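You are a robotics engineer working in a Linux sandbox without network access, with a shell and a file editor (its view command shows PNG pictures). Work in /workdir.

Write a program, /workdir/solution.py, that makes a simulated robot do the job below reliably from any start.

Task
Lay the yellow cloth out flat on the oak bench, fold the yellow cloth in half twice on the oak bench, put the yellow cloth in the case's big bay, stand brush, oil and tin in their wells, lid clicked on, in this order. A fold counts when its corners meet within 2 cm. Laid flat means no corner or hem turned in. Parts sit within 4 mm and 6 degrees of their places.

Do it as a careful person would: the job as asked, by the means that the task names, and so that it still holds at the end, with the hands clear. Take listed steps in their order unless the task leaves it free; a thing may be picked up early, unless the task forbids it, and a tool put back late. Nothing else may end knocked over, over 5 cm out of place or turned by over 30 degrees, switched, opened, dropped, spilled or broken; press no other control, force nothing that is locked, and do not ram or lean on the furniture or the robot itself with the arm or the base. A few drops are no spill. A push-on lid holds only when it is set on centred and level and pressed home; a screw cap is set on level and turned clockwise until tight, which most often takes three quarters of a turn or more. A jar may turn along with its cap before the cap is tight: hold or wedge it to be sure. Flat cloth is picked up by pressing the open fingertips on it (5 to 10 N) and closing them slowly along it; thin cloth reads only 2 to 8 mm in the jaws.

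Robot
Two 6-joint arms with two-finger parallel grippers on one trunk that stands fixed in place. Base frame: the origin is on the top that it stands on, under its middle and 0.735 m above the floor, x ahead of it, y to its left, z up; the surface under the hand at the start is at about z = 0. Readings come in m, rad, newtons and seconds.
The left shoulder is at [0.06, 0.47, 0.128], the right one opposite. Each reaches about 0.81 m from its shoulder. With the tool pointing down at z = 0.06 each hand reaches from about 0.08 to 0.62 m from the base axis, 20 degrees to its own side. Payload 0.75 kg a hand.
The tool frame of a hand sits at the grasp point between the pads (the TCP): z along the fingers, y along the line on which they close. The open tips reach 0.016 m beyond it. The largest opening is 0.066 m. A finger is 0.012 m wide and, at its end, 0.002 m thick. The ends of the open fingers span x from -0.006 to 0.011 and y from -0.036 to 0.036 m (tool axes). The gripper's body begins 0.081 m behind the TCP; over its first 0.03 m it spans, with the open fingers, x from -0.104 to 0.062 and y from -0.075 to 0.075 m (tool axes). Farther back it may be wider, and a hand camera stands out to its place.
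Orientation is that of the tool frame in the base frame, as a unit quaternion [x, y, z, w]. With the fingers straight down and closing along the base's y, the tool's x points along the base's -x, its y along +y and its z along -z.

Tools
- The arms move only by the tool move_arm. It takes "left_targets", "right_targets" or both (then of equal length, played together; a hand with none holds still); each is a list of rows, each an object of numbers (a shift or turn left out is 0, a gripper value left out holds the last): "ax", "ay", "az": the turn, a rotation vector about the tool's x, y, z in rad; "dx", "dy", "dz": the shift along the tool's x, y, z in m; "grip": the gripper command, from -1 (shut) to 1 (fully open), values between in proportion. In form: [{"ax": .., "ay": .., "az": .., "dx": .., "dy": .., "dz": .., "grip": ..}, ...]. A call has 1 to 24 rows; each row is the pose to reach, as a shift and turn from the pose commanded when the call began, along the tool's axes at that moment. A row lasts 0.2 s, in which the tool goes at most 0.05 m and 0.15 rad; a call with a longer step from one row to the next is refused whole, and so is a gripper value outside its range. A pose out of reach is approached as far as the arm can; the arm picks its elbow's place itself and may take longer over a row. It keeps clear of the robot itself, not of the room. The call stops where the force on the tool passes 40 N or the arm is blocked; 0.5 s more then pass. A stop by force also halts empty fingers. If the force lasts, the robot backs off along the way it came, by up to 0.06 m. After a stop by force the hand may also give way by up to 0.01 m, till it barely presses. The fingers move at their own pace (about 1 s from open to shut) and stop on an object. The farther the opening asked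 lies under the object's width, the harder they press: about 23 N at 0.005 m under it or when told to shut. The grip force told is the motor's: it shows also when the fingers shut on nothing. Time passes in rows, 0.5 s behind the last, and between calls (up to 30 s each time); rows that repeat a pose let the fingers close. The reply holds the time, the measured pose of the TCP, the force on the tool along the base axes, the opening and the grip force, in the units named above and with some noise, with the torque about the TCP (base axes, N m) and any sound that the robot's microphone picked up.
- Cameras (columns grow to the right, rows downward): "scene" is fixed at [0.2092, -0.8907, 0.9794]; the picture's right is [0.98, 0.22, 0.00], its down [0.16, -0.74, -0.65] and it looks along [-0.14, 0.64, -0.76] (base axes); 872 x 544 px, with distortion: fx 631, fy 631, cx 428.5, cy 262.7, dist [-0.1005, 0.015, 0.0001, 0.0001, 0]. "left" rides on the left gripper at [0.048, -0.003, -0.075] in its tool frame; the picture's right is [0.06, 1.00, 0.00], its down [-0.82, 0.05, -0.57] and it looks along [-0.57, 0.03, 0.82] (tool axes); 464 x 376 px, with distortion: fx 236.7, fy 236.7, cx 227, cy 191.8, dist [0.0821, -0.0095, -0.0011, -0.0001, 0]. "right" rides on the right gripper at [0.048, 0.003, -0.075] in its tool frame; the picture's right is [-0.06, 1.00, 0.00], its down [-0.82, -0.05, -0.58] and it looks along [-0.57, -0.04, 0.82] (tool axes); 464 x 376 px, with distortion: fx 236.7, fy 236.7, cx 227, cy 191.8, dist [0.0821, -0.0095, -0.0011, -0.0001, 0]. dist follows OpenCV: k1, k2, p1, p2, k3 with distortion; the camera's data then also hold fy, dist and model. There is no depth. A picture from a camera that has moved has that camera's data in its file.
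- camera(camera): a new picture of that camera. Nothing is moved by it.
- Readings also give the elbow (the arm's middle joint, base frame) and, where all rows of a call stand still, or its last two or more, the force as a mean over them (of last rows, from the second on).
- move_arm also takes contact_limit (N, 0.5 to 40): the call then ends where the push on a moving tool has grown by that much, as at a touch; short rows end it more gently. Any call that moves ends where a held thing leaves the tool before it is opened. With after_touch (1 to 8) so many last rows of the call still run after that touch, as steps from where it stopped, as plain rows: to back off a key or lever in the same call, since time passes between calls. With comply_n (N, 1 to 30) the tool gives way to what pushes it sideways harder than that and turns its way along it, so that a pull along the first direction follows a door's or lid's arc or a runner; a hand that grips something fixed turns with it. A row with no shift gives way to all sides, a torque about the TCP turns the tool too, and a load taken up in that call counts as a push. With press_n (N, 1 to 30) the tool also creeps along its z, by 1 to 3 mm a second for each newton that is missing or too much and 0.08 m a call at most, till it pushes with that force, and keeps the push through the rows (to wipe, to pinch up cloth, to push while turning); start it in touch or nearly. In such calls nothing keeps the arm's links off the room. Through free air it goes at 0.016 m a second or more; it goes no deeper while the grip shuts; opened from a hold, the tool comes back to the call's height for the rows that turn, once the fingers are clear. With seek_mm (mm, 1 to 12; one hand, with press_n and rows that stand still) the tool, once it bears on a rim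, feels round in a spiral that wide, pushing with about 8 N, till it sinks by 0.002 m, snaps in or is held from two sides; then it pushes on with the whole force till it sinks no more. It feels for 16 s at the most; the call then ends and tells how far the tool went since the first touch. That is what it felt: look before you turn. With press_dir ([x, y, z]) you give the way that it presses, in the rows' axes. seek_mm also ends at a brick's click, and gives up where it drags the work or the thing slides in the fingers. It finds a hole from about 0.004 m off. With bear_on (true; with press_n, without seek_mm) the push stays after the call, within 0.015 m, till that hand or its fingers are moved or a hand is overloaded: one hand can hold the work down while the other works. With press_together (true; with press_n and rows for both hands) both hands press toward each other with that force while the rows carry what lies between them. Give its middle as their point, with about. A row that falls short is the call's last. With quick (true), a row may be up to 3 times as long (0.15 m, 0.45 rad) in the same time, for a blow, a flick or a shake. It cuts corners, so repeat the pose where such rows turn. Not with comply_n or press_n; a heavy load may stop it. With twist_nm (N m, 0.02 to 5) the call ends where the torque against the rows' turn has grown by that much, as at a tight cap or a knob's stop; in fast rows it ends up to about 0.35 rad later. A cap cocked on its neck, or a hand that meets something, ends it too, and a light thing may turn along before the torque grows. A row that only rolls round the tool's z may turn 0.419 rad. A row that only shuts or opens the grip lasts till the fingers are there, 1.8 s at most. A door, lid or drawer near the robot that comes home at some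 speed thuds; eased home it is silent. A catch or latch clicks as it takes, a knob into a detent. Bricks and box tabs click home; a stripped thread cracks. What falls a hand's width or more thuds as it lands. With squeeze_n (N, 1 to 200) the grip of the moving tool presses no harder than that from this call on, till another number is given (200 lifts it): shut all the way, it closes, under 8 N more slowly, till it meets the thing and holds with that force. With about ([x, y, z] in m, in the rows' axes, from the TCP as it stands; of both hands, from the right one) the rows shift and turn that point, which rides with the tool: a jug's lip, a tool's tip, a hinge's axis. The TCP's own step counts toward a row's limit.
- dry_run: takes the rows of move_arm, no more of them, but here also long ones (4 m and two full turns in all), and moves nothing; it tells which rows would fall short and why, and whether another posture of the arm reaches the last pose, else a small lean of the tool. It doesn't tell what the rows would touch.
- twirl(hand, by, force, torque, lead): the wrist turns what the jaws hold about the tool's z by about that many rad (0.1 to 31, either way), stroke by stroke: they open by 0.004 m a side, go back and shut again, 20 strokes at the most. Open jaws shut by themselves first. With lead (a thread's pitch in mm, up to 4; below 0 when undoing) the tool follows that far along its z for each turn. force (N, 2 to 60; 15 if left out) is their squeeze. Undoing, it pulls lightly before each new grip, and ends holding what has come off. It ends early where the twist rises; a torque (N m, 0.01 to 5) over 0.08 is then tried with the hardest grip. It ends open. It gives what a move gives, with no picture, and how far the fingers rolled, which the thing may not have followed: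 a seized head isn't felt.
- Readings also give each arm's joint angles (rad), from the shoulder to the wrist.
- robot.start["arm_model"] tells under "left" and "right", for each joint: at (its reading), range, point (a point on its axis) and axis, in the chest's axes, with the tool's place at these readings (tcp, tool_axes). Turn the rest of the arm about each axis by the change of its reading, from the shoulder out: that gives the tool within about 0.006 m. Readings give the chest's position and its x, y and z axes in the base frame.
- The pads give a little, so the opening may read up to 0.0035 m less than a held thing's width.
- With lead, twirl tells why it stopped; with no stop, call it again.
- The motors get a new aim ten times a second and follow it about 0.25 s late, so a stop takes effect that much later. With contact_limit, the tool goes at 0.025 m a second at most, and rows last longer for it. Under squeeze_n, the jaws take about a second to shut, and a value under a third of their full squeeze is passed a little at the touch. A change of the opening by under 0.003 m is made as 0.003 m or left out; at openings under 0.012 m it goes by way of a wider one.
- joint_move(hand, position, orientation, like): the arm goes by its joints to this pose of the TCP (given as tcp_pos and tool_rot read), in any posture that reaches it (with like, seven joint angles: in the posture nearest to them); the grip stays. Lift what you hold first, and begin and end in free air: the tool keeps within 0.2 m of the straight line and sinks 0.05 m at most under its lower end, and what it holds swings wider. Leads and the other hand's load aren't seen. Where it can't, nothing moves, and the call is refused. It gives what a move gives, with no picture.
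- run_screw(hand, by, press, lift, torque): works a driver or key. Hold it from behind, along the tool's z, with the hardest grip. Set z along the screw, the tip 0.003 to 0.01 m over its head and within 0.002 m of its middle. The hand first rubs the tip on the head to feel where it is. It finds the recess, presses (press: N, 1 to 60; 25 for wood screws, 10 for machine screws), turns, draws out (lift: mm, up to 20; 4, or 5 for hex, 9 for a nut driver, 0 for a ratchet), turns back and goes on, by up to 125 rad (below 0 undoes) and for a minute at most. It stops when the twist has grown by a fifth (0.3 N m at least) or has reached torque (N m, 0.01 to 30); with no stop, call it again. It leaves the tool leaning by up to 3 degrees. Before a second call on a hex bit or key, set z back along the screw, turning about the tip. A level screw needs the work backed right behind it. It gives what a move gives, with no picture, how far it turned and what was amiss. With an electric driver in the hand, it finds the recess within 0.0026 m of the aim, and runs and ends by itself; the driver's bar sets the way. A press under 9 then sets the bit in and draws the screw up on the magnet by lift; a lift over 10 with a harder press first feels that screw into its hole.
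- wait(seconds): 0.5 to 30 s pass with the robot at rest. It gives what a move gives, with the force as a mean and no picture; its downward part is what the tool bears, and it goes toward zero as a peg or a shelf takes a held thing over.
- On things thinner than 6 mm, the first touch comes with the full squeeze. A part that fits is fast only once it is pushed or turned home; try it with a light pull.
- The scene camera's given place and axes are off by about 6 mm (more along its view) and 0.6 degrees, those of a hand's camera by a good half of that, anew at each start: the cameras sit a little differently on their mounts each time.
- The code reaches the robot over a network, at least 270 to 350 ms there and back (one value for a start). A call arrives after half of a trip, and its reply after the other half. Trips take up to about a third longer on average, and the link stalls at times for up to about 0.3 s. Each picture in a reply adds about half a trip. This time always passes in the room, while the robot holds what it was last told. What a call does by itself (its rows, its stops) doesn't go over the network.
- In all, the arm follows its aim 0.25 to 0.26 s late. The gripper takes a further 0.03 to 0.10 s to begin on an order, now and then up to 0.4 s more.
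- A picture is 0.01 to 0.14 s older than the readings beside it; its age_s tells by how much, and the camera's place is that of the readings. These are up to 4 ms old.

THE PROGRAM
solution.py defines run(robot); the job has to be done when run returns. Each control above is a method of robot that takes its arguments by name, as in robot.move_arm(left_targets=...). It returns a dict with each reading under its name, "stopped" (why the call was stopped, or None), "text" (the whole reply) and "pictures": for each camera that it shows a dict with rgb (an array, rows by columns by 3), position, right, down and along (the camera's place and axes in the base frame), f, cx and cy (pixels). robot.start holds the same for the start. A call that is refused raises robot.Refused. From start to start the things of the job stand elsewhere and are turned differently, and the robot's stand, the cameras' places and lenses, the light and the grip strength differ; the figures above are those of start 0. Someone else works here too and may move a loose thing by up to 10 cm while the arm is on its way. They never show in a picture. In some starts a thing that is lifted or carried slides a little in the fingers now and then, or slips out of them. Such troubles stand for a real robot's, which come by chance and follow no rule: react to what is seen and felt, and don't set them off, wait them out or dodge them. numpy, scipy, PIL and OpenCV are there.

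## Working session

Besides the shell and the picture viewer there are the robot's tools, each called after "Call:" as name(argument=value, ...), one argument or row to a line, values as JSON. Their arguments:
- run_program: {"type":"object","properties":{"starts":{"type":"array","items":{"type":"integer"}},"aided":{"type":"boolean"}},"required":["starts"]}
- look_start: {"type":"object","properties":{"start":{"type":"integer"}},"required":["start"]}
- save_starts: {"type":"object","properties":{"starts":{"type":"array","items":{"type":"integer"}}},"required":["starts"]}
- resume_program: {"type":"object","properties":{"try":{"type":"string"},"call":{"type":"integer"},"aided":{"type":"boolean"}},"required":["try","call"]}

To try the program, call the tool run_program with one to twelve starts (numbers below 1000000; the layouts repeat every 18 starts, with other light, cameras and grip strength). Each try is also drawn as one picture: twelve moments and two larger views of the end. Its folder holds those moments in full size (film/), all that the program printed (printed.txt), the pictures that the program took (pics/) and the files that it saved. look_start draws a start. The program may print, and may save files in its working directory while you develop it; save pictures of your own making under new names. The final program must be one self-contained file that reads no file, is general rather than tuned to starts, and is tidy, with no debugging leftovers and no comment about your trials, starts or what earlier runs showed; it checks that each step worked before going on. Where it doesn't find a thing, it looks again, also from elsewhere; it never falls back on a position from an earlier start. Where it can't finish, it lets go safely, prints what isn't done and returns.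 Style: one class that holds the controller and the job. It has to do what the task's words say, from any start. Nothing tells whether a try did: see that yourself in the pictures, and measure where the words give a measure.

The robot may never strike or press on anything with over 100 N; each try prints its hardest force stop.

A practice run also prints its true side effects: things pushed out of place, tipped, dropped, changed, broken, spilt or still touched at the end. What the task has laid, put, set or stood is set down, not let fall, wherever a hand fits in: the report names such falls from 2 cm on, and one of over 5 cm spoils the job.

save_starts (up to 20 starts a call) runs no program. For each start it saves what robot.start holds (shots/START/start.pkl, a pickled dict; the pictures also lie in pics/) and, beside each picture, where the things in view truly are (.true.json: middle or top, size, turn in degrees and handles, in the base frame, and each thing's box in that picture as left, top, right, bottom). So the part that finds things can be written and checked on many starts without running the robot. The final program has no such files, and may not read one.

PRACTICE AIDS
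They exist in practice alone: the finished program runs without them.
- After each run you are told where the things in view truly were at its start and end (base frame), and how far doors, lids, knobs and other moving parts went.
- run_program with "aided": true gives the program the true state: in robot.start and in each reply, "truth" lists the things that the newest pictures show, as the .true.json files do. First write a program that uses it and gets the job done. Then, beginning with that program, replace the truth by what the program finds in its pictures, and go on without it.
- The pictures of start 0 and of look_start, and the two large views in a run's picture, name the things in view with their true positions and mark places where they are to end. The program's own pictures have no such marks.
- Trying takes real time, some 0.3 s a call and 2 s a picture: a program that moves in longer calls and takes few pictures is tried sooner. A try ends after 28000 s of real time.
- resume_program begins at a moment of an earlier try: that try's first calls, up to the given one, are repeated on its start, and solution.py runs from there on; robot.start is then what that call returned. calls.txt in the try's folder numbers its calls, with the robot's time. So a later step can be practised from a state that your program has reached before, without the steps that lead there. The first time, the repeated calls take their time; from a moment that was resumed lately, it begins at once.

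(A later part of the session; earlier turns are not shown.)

View /workdir/tmp/a.png

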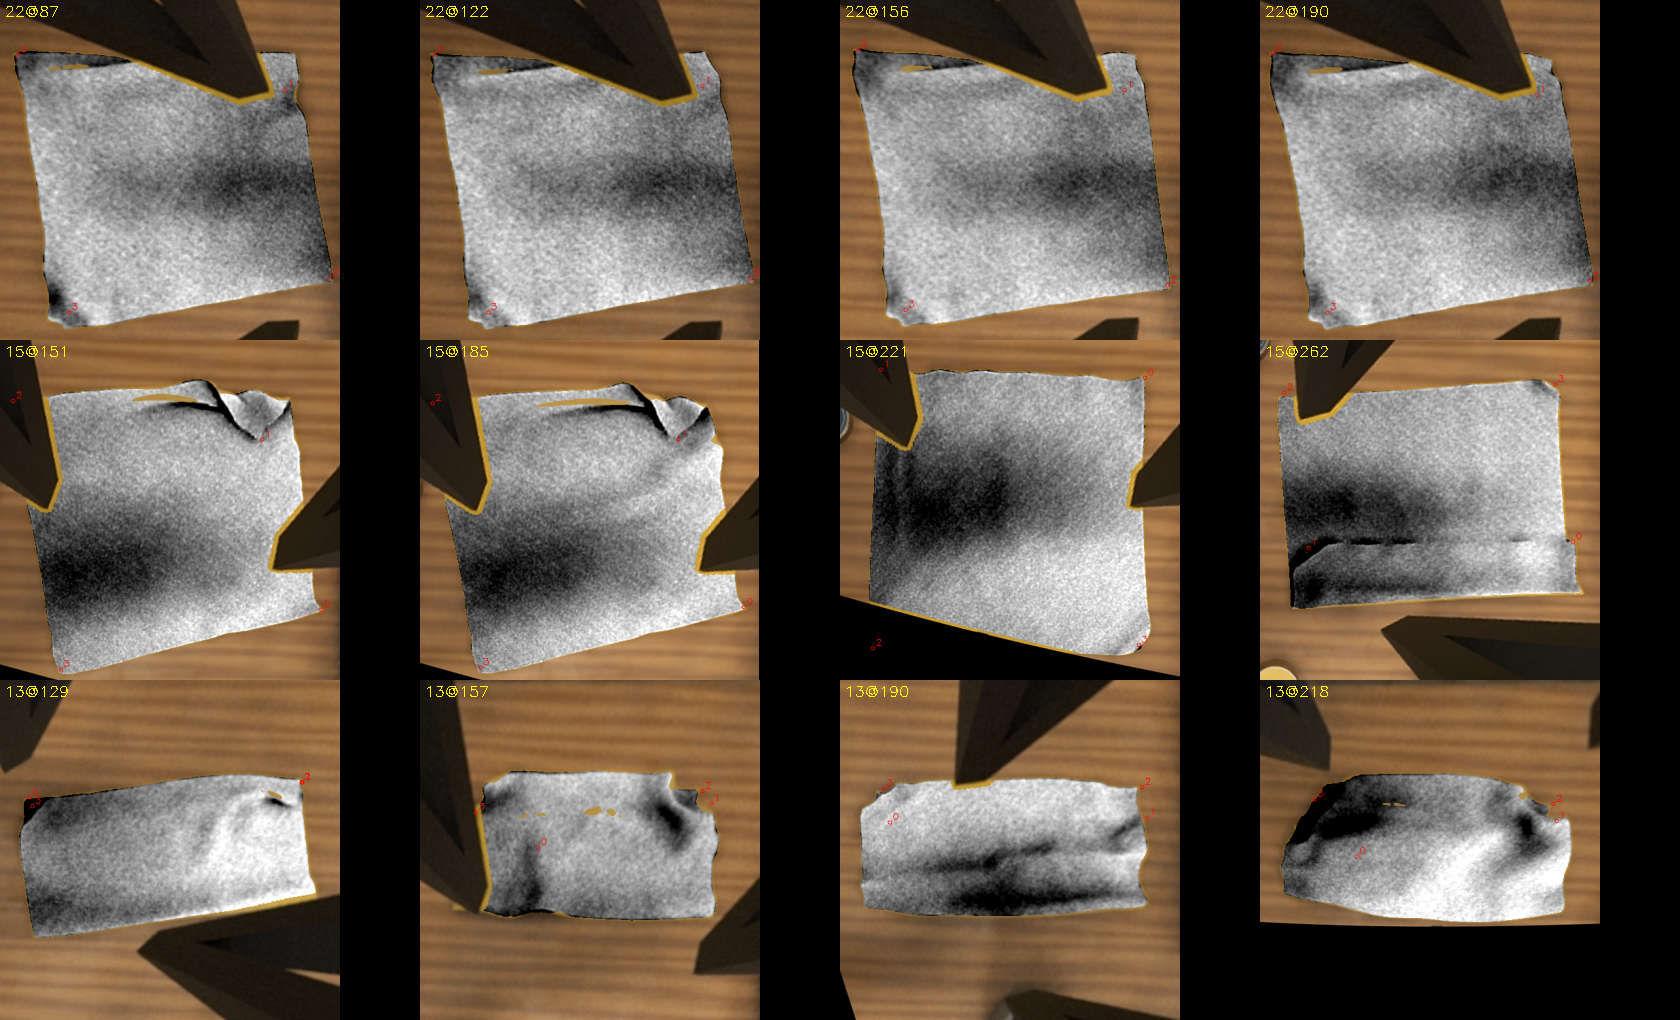

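```bash
cd /workdir/dev; cat hooks.py; cat exp6.py exp5.py exp4.py | cut -c1-220; cat parts/90_work.py; cat t11.py ed.py
```

```text
import sys,time,pickle,copy,traceback,os; sys.path.insert(0,'/workdir/dev')
from job import *
import job as J
np.set_printoptions(precision=4, suppress=True, linewidth=170)
class Dev(Job):
    """logging wrapper: log.txt, log.pkl (views), checkpoints ck_<call>.pkl"""
    def __init__(s,robot,resume=None):
        if resume:
            s.__dict__.update(pickle.load(open(resume,'rb'))); s.robot=robot
            if 'left_tcp_pos' in robot.start: s.reading=robot.start
        else:
            s.n=0; s.truth=robot.start.get('truth'); s.start0=robot.start; Job.__init__(s,robot)
        s.views=[]; s.t0=time.time(); s.f=open('log.txt','w',buffering=1); s.tag=''
    def say(s,*a): print(f"[{s.n} t={s.reading['clock']:.0f} rt={time.time()-s.t0:.0f}]",*a,file=s.f)
    def note(s,*a): s.say(*a)
    def call(s,control,**k):
        s.n+=1; r=Job.call(s,control,**k)
        if r.get('truth'): s.truth=r['truth']
        if control!='camera':
            ex=[l[:150] for l in r['text'].split('\n') if l and not l.startswith(('left_','right_','chest','clock','stops so far','left joints','right joints'))]
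            if ex: s.say('   !',ex)
        return r
    def thing(s,name):
        for t in s.truth or []:
            if t['name'].endswith(name): return t
    def look(s,camera):
        v=Job.look(s,camera); cl=s.thing('cloth')
        e={k:x for k,x in v.__dict__.items() if k in('camera','dist','lens','given','angles','opening','pos','rot','tool')}
        e.update(png=cv2.imencode('.png',v.rgb)[1],tag=s.tag or sys._getframe(1).f_code.co_name,truth=s.truth,n=s.n); s.views.append(e)
        s.say(f'  pic {len(s.views)-1} {camera} {e["tag"]}',(cl['own_corners'],cl['lies_open']) if cl else ''); s.tag=''
        return v
    def pic(s,camera,tag=''): s.tag=tag or '-'; return s.look(camera)
    def st(s,h,tag=''):
        r=s.reading; p=s.pose(h)[0]; s.say(tag,h,p,'off',((p-s.arms[h].goal[0])*1e3).round(1),'F',r[h+'_force'],'open',r[h+'_opening'],r[h+'_grip_force'])
    def cal(s):
        """cached calibration"""
        import hashlib
        key=hashlib.md5(np.round(s.start0['pictures']['scene']['position'],4).tobytes()+np.round(s.start0['left_tcp_pos'],2).tobytes()).hexdigest()[:8]
        f=f'/workdir/cache/{key}.pkl'
        if os.path.exists(f):
            s.__dict__.update(pickle.load(open(f,'rb')))
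            for h in HANDS: s.sync(h)
            s.park(*HANDS)
        else:
            s.calibrate()
            s.say([(x.view.camera[0],len(x.points),round(float(np.sqrt(np.mean(s.misfit(x,s.case,None)**2))),1)) for x in s.sightings if x.thing=='case'])
            for x in s.sightings:
                for k in ('rgb','light','redness','yellowness','case_red','robot'): x.view.__dict__.pop(k,None)
            pickle.dump({k:getattr(s,k) for k in ('errors','case','wood','sightings')},open(f,'wb'))
            s.park(*HANDS)
        s.say('case',s.case); [s.say(k,(v*1e3).round(0)) for k,v in s.errors.items()]
    def state(s):
        d={k:v for k,v in s.__dict__.items() if k not in('robot','views','f','t0')}
        return d
    def ck(s,tag=''):
        pickle.dump(s.state(),open(f'ck_{s.n}.pkl','wb')); s.say('CHECKPOINT',tag,s.n)
    def finish(s):
        d=s.state(); d['sightings']=[]
        pickle.dump(dict(views=s.views,state=d),open('log.pkl','wb')); s.say('END')
def launch(cls,robot,resume=None):
    s=cls(robot,resume)
    try: s.work()
    except Exception: traceback.print_exc(file=s.f); print(traceback.format_exc().strip().split("\n")[-1][:100])
    finally: s.finish()
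class Off(Job):
    """offline replay of logged views"""
    def __init__(s,run):
        L=pickle.load(open(f'/workdir/runs/{run}/log.pkl','rb')); s.__dict__.update(L['state']); s.L=L['views']
    def note(s,*a): print(*a)
    def view(s,i,relocate=True):
        e=s.L[i]; v=SimpleNamespace(**e); v.rgb=cv2.imdecode(e['png'],1)
        if relocate: s.locate(v,s.errors[v.camera])
        s.colour(v); return v
    def thing(s,name,i=None):
        for e in (s.L if i is None else [s.L[i]]):
            for t in e['truth'] or []:
                if t['name'].endswith(name): return t
from exp5 import *
class Q(N):
    def fix(s):
        for k,v in dict(floor=dict.fromkeys(HANDS,0.),chance=np.random.default_rng(0),heard='',missed=[],packed=[],heap=None,retry=False).items(): s.__dict__.setdefault(k,v)
    def result(s,spot,z,tag):
        cl=s.survey_cloth(np.array(spot),z); box=s.fit_box(cl); s.state_log(cl,box,s.count_folds(cl,box),tag); return cl,box
from exp4 import *
class P(M):
    def tt(s,plan,tag):
        name=plan.name
        try: t=s.tr(name)
        except Exception: return s.say('no truth',name)
        f=at(t['centre'],t['foot_top_z'][0]); line=f'{tag} {name} true {mm(f)} tilt {t["tilt"]} model {mm(s.held_foot(plan))} open {s.opening(plan.hand)} F {s.reading[plan.hand+"_force"]}'
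        c=s.thing('care case')
        if c and f[1]<-.15:
            cs=np.r_[c['centre'][:2],np.radians(c['yaw']+90)]
            if name=='lid' and s.thing('wax tin'): g=np.array(s.thing('wax tin')['centre'])
            else: g=s.from_case([*WELLS[name if name!='lid' else 'tin'][:2],0],cs)
            line+=f' OFF {mm((f-g)[:2])} case {mm(cs[:2])},{c["yaw"]}'
        s.say(line)
    def rel(s,plan,foot,seen):
        if foot is None or seen is None or not s.truth: return
        try:
            t=s.tr(plan.name); c=s.thing('care case'); cs=np.r_[c['centre'][:2],np.radians(c['yaw']+90)]
            g=np.array(s.tr('tin')['centre']) if plan.name=='lid' else s.from_case([*WELLS[plan.name][:2],0],cs)
            e=((foot-seen)-(np.array(t['centre'])-g))[:2]; f=-unit(plan.last[:2,0])
            s.say('REL',plan.name,'measured-true fwd %.1f left %.1f'%(e@f*1e3,cross(f,e)*1e3),'dz',mm(foot[2]-t['foot_top_z'][0]),'tilt',t['tilt'])
        except Exception as x: s.say('rel?',repr(x))
    def things(s):
        for n in THINGS:
            t=s.thing(FULL[n]); s.say('  final',n,t and (mm(t['centre']),t['tilt'],t['foot_top_z']),'model',mm(s.feet.get(n,np.zeros(3))))
from exp import *
import re
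def here(): return int(re.search(r'start(\d+)',os.getcwd()).group(1)) if 'start' in os.getcwd() else -1
FULL={'brush':'brush','oil':'bottle','tin':'wax tin','lid':'lid'}
mm=lambda a:np.round(np.asarray(a)*1e3).astype(int).tolist()
class M(Dev):
    C=Base.C; T=Base.T
    def __init__(s,*a):
        Dev.__init__(s,*a); s.maps=[]; s.i0=0
    def gaps(s,tag):
        T=s.T(); s.C(tag); s.say('GAPS',tag,[(i,j,int(norm(T[i]-T[j])*1e3)) for i,j in combinations(range(4),2) if norm(T[i]-T[j])<0.12])
    def roll_log(s,hands,tag):
        for h in hands:
            t,r=s.pose(h); s.say('ROLL',tag,h,(t*1e3).round(1),'rise %.0f'%(r[2,1]*1e3),'Fz',s.reading[h+'_force'][2],'T %.2f'%(np.array(s.reading[h+'_wrist_torque'])@r[:,0]),s.opening(h))
        s.C(tag)
    def survey_cloth(s,*a,**k):
        s.i0=len(s.views); return Dev.survey_cloth(s,*a,**k)
    def state_log(s,cl,b,seen,made):
        s.gaps('survey'); s.say('STATE seen',seen,'made',made,'area',round(cl.area,4),'open',s.thing('cloth')['lies_open'],b and (mm(b.sides),mm(b.bulge),mm(b.blunt),b.points.round(1).tolist()))
        s.maps.append(dict(views=range(s.i0,len(s.views)),tips=None,truth=s.T(),tag=f'{seen}')); s.made=made; s.ck('survey')
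    def tr(s,name):
        t=s.thing(FULL[name])
        if t: s.__dict__.setdefault('last',{})[name]=t
        return s.last[name]
    def tt(s,name,hand,goal=None):
        t=s.tr(name); f=at(t['centre'],t['foot_top_z'][0]); tip,R=s.pose(hand)
        s.say('   TRUE',name,(f*1e3).round(),'tilt',t['tilt'],'model-true',((tip+R@s.held-f)*1e3).round(1),'' if goal is None else ('true-goal',((f-goal)*1e3).round(1)))
    def true_feet(s):
        for n in THINGS:
            try: t=s.tr(n); s.feet[n]=at(t['centre'],0)
            except Exception: s.say('no truth',n)
class N(M):
    def old(s,run,n):
        o=Off(run); m=[m for m in o.maps if o.L[m['views'][-1]]['n']==n][0]
        cl=s.map_cloth([o.view(i) for i in m['views']],0.003+LAYER*(s.made or 0)); return cl,s.fit_box(cl)
    def slow_pinch(s,hand,bite,force=8,stages=(0.0,.3,.55,.8,1.0)):
        s.travel(hand, at(bite.spot, 0.0) - 0.06 * bite.rotation[:, 2], bite.rotation, OPEN, height=0.09)
        s.aim_bite(bite, s.sight_tip(hand,bite), bite.layers)
        spot, rotation, opening = bite.spot, bite.rotation, bite.opening
        s.go(hand, *[(at(spot, z), rotation, opening) for z in (0.035, 0.006 + LAYER * bite.layers)], step=0.008)
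        last=0
        for st in stages:
            position, axes = s.arms[hand].command
            shares=np.zeros(4) if st==0 else np.linspace(last,st,4)[1:]
            s.send({hand: [(position + (share-last) * at(bite.grip - spot, 0.0), axes, (1 - share) * opening) for share in shares]}, press_n=force, press_dir=s.press_way(hand),bear_on=True)
            last=st; s.st(hand,f'stage {st}'); s.C(); s.pic(hand,f'{st}')
        for z in (0.025,0.06,0.12):
            s.go(hand,(at(bite.grip+0.3*(z-.025)*along(bite.inward),z),rotation),step=0.02); s.C(f'z{z}'); s.pic(hand,f'z{z}')
    def edge_trial(s,hand,point,inward,sense,opening=0.06,outside=0.008,roll=0.06,force=8,pics=True,lift=0.09):
        tip=cloth_tip(np.array(point),inward,2,False,opening); tip.outside=outside
        b=s.plan_bite(hand,tip,sense); s.make_room(other(hand),(at(b.spot,.05),b.rotation))
        s.travel(hand, at(b.spot, 0.06), b.rotation, OPEN, height=0.09)
        s.aim_bite(b, s.sight_tip(hand,b), 2)
        R=hand_down(b.yaw,b.tilt*along(b.yaw)+roll*along(inward)); s.C('before')
        s.go(hand, *[(at(b.spot, z), R, opening) for z in (0.035, 0.008)], step=0.008)
        position, axes = s.arms[hand].command
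        shares = np.r_[np.zeros(4), np.linspace(0, 1, int(opening / 0.007) + 1), np.ones(3)]
        s.send({hand: [(position + share * at(b.grip - b.spot, 0.0), axes, (1 - share) * opening) for share in shares]}, press_n=force, press_dir=s.press_way(hand))
        s.st(hand,f'closed tilt {b.tilt} grip {mm(b.grip)}'); s.C('closed'); pics and s.pic(hand,'closed')
        g=s.pose(hand)[0][:2]
        s.go(hand,(at(g,0.025),R),(at(g+0.025*along(inward),lift),R),step=0.015); s.C('up'); s.pic(hand,'up')
        s.go(hand,(at(g,0.025),R),(at(g,0.01),R),step=0.015)
        s.go(hand,(at(g-0.012*along(inward),0.01),R,0.024),(at(g-0.02*along(inward),0.02),R,0.024),(at(g-0.04*along(inward),0.035),R,0.024),(at(g-0.04*along(inward),0.06),R,OPEN),step=0.006); s.C('released')
        pics and s.pic(hand,'rel')
    def watch(s,target,tip=(.37,.0,.07),hand='left'):
        tip=np.array(tip); best=max(((min(s.slack(hand,tip,R),.3)-.1*abs(d),R) for d in (0,.3,-.3,.6,-.6) for R in [hand_viewing(tip,np.array(target),heading(np.array(target)-tip)+np.pi+d)]),key=lambda e:e[0])
        best2=max(((min(s.slack(hand,tip,R),.3)-.1*abs(d),R) for d in (0,.3,-.3,.6,-.6) for R in [hand_viewing(tip,np.array(target),heading(np.array(target)-tip)+d)]),key=lambda e:e[0])
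        R=best2[1] if best2[0]>0.03 else best[1]
        s.travel(hand,tip,R,OPEN,height=.1)
    def roll_pinch(s,hand,b,h,cap=0.015,force=8,stages=((0,.0),(0,.3),(.3,.6),(.6,1.)),eye='left'):
        s.travel(hand, at(b.spot, 0.06), b.rotation, OPEN, height=0.09)
        s.aim_bite(b, s.sight_tip(hand,b), b.layers); w=b.opening
        def P(share):
            roll=h/np.clip((1-share)*w,cap,w-b.outside-.006)
            return at(b.spot+share*(b.grip-b.spot),0), hand_down(b.yaw,b.tilt*along(b.yaw)+roll*along(b.inward))
        s.go(hand, *[(at(b.spot, z), P(0)[1], w) for z in (0.035, 0.011)], step=0.008)
        for a,e in stages:
            position, axes = s.arms[hand].command; t0,R0=P(a)
            shares=np.r_[np.zeros(4*(a==0)),np.linspace(a,e,int((e-a)*w/.006)+2)[1:],np.ones(4*(e==1))]
            rows=[(position+(t-R@TIP)-(t0-R0@TIP),R@R0.T@axes,(1-k)*w) for k in shares for t,R in [P(k)]]
            s.send({hand:rows},press_n=force,press_dir=s.press_way(hand),**({'bear_on':True} if e<1 else {}))
            s.st(hand,f'stage {e}'); eye and s.pic(eye,f'{e}'); s.pic(hand,f'{e}')
        s.go(hand,(at(b.grip,0.02),b.rotation),(at(b.grip+0.01*along(b.inward),0.055),b.rotation),step=0.012); s.st(hand,'up'); s.C('up'); eye and s.pic(eye,'up'); s.pic(hand,'up')

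    # ------------------------------------------------------------------ the job

    def clear_hands(self):
        """Set down whatever the hands still hold, and take them out of the way."""
        for hand in HANDS:
            tip, rotation = self.pose(hand)
            if self.reading[f"{hand}_grip_force"] > 5 and self.opening(hand) > 0.0005:
                self.go(hand, (at(tip, min(tip[2], 0.07)), rotation), step=0.01, contact_limit=15)
                self.descend(hand, 0.07)
                self.let_go(hand)
        self.park(*HANDS)

    def work(self):
        to_do = ["cloth", "brush", "oil", "tin", "lid"]
        try:
            self.cal()
            self.find(*THINGS)
            self.clear_bench()
            self.ck('cleared')
            self.pack_cloth()
            to_do.remove("cloth")
            self.ck('cloth')
            for name in to_do[:]:
                self.pack(name)
                to_do.remove(name)
        except (Unfinished, self.robot.Refused) as trouble:
            print(f"Stopped: {trouble}. Not packed: {', '.join(to_do)}.")
        self.clear_hands()


def run(robot):
    Job(robot).work()
import sys; sys.path.insert(0,'/workdir/dev'); sys.path.insert(0,'/workdir')
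from fake import *
import solution
os.chdir('/workdir/tmp')
E=solution.Exp
E.calibrate_on=lambda s,h,L:[s.aim(h,*x) for x in L]
E.cal=E.calibrate
E.ck=lambda s,t='':0
E.find=lambda s,*n:s.feet.update({k:np.array([.3+.05*i,.45,0]) for i,k in enumerate(n)})
E.pack=lambda s,n:0
E.follow_case=lambda s,*a:True
E.sight_tip=lambda s,h,b:b.point
FAR=[[.495,.19],[.185,.19],[.185,-.122],[.495,-.122]]; NEAR=[[.44,.19],[.13,.19],[.13,-.122],[.44,-.122]]
steps=iter([(None,None,0),(None,FAR,3),(None,NEAR,2),(None,FAR,3),(None,FAR,0),(None,FAR,0),(None,NEAR,1),(None,NEAR,3),(None,NEAR,0),(None,None,0),(None,FAR,1),(None,FAR,2),(0,FAR,-1),(1,[[.33,.2],[.175,.2],[.175,-.11],[.33,-.11]],-1),(2,[[.33,.01],[.175,.01],[.175,-.14],[.33,-.14]],-1)]+[(2,[[.33,.045],[.175,.045],[.175,-.11],[.33,-.11]],-1)]*9)
cur=[None]; real=E.survey_cloth
def sv(s,*a):
    cur[0]=next(steps); cl=real(s,*a); s.reading['clock']=s.robot.r['clock']=100
    if cur[0][1] is not None:
        cl.outline=resample(np.array(cur[0][1])); cl.area=.097; cl.middle=cl.outline.mean(0)
    return cl
E.survey_cloth=sv
def fb(s,cl):
    c=cur[0][1]
    if c is None: return None
    c=np.array(c); return SimpleNamespace(corners=c,tips=c,sides=np.ones(4),bulge=0.,blunt=(np.arange(4)==cur[0][2])*.024,points=np.zeros(4))
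E.fit_box=fb
E.count_folds=lambda s,c,b:cur[0][0]
E.left_behind=lambda s,h,b:False
E.corner_ahead=lambda s,v,side:np.array([.33,.035+side*.153])
solution.run(Fake(int(sys.argv[1]) if len(sys.argv)>1 else 7))
def sub(p,pairs):
    p='/workdir/dev/parts/'+p; s=open(p).read()
    for a,b in pairs:
        assert s.count(a)==1,(p,a,s.count(a))
        s=s.replace(a,b)
    open(p,'w').write(s)
def between(p,start,end,new):
    p='/workdir/dev/parts/'+p; s=open(p).read(); i=s.index(start); j=s.index(end,i) if end else len(s)
    open(p,'w').write(s[:i]+new+s[j:])
H,MO,CA,SEE,DO,FO,TS,TD,WK='00_head.py','10_motion.py','20_calib.py','30_cloth_see.py','40_cloth_do.py','45_fold.py','50_things_see.py','60_things_do.py','90_work.py'
```

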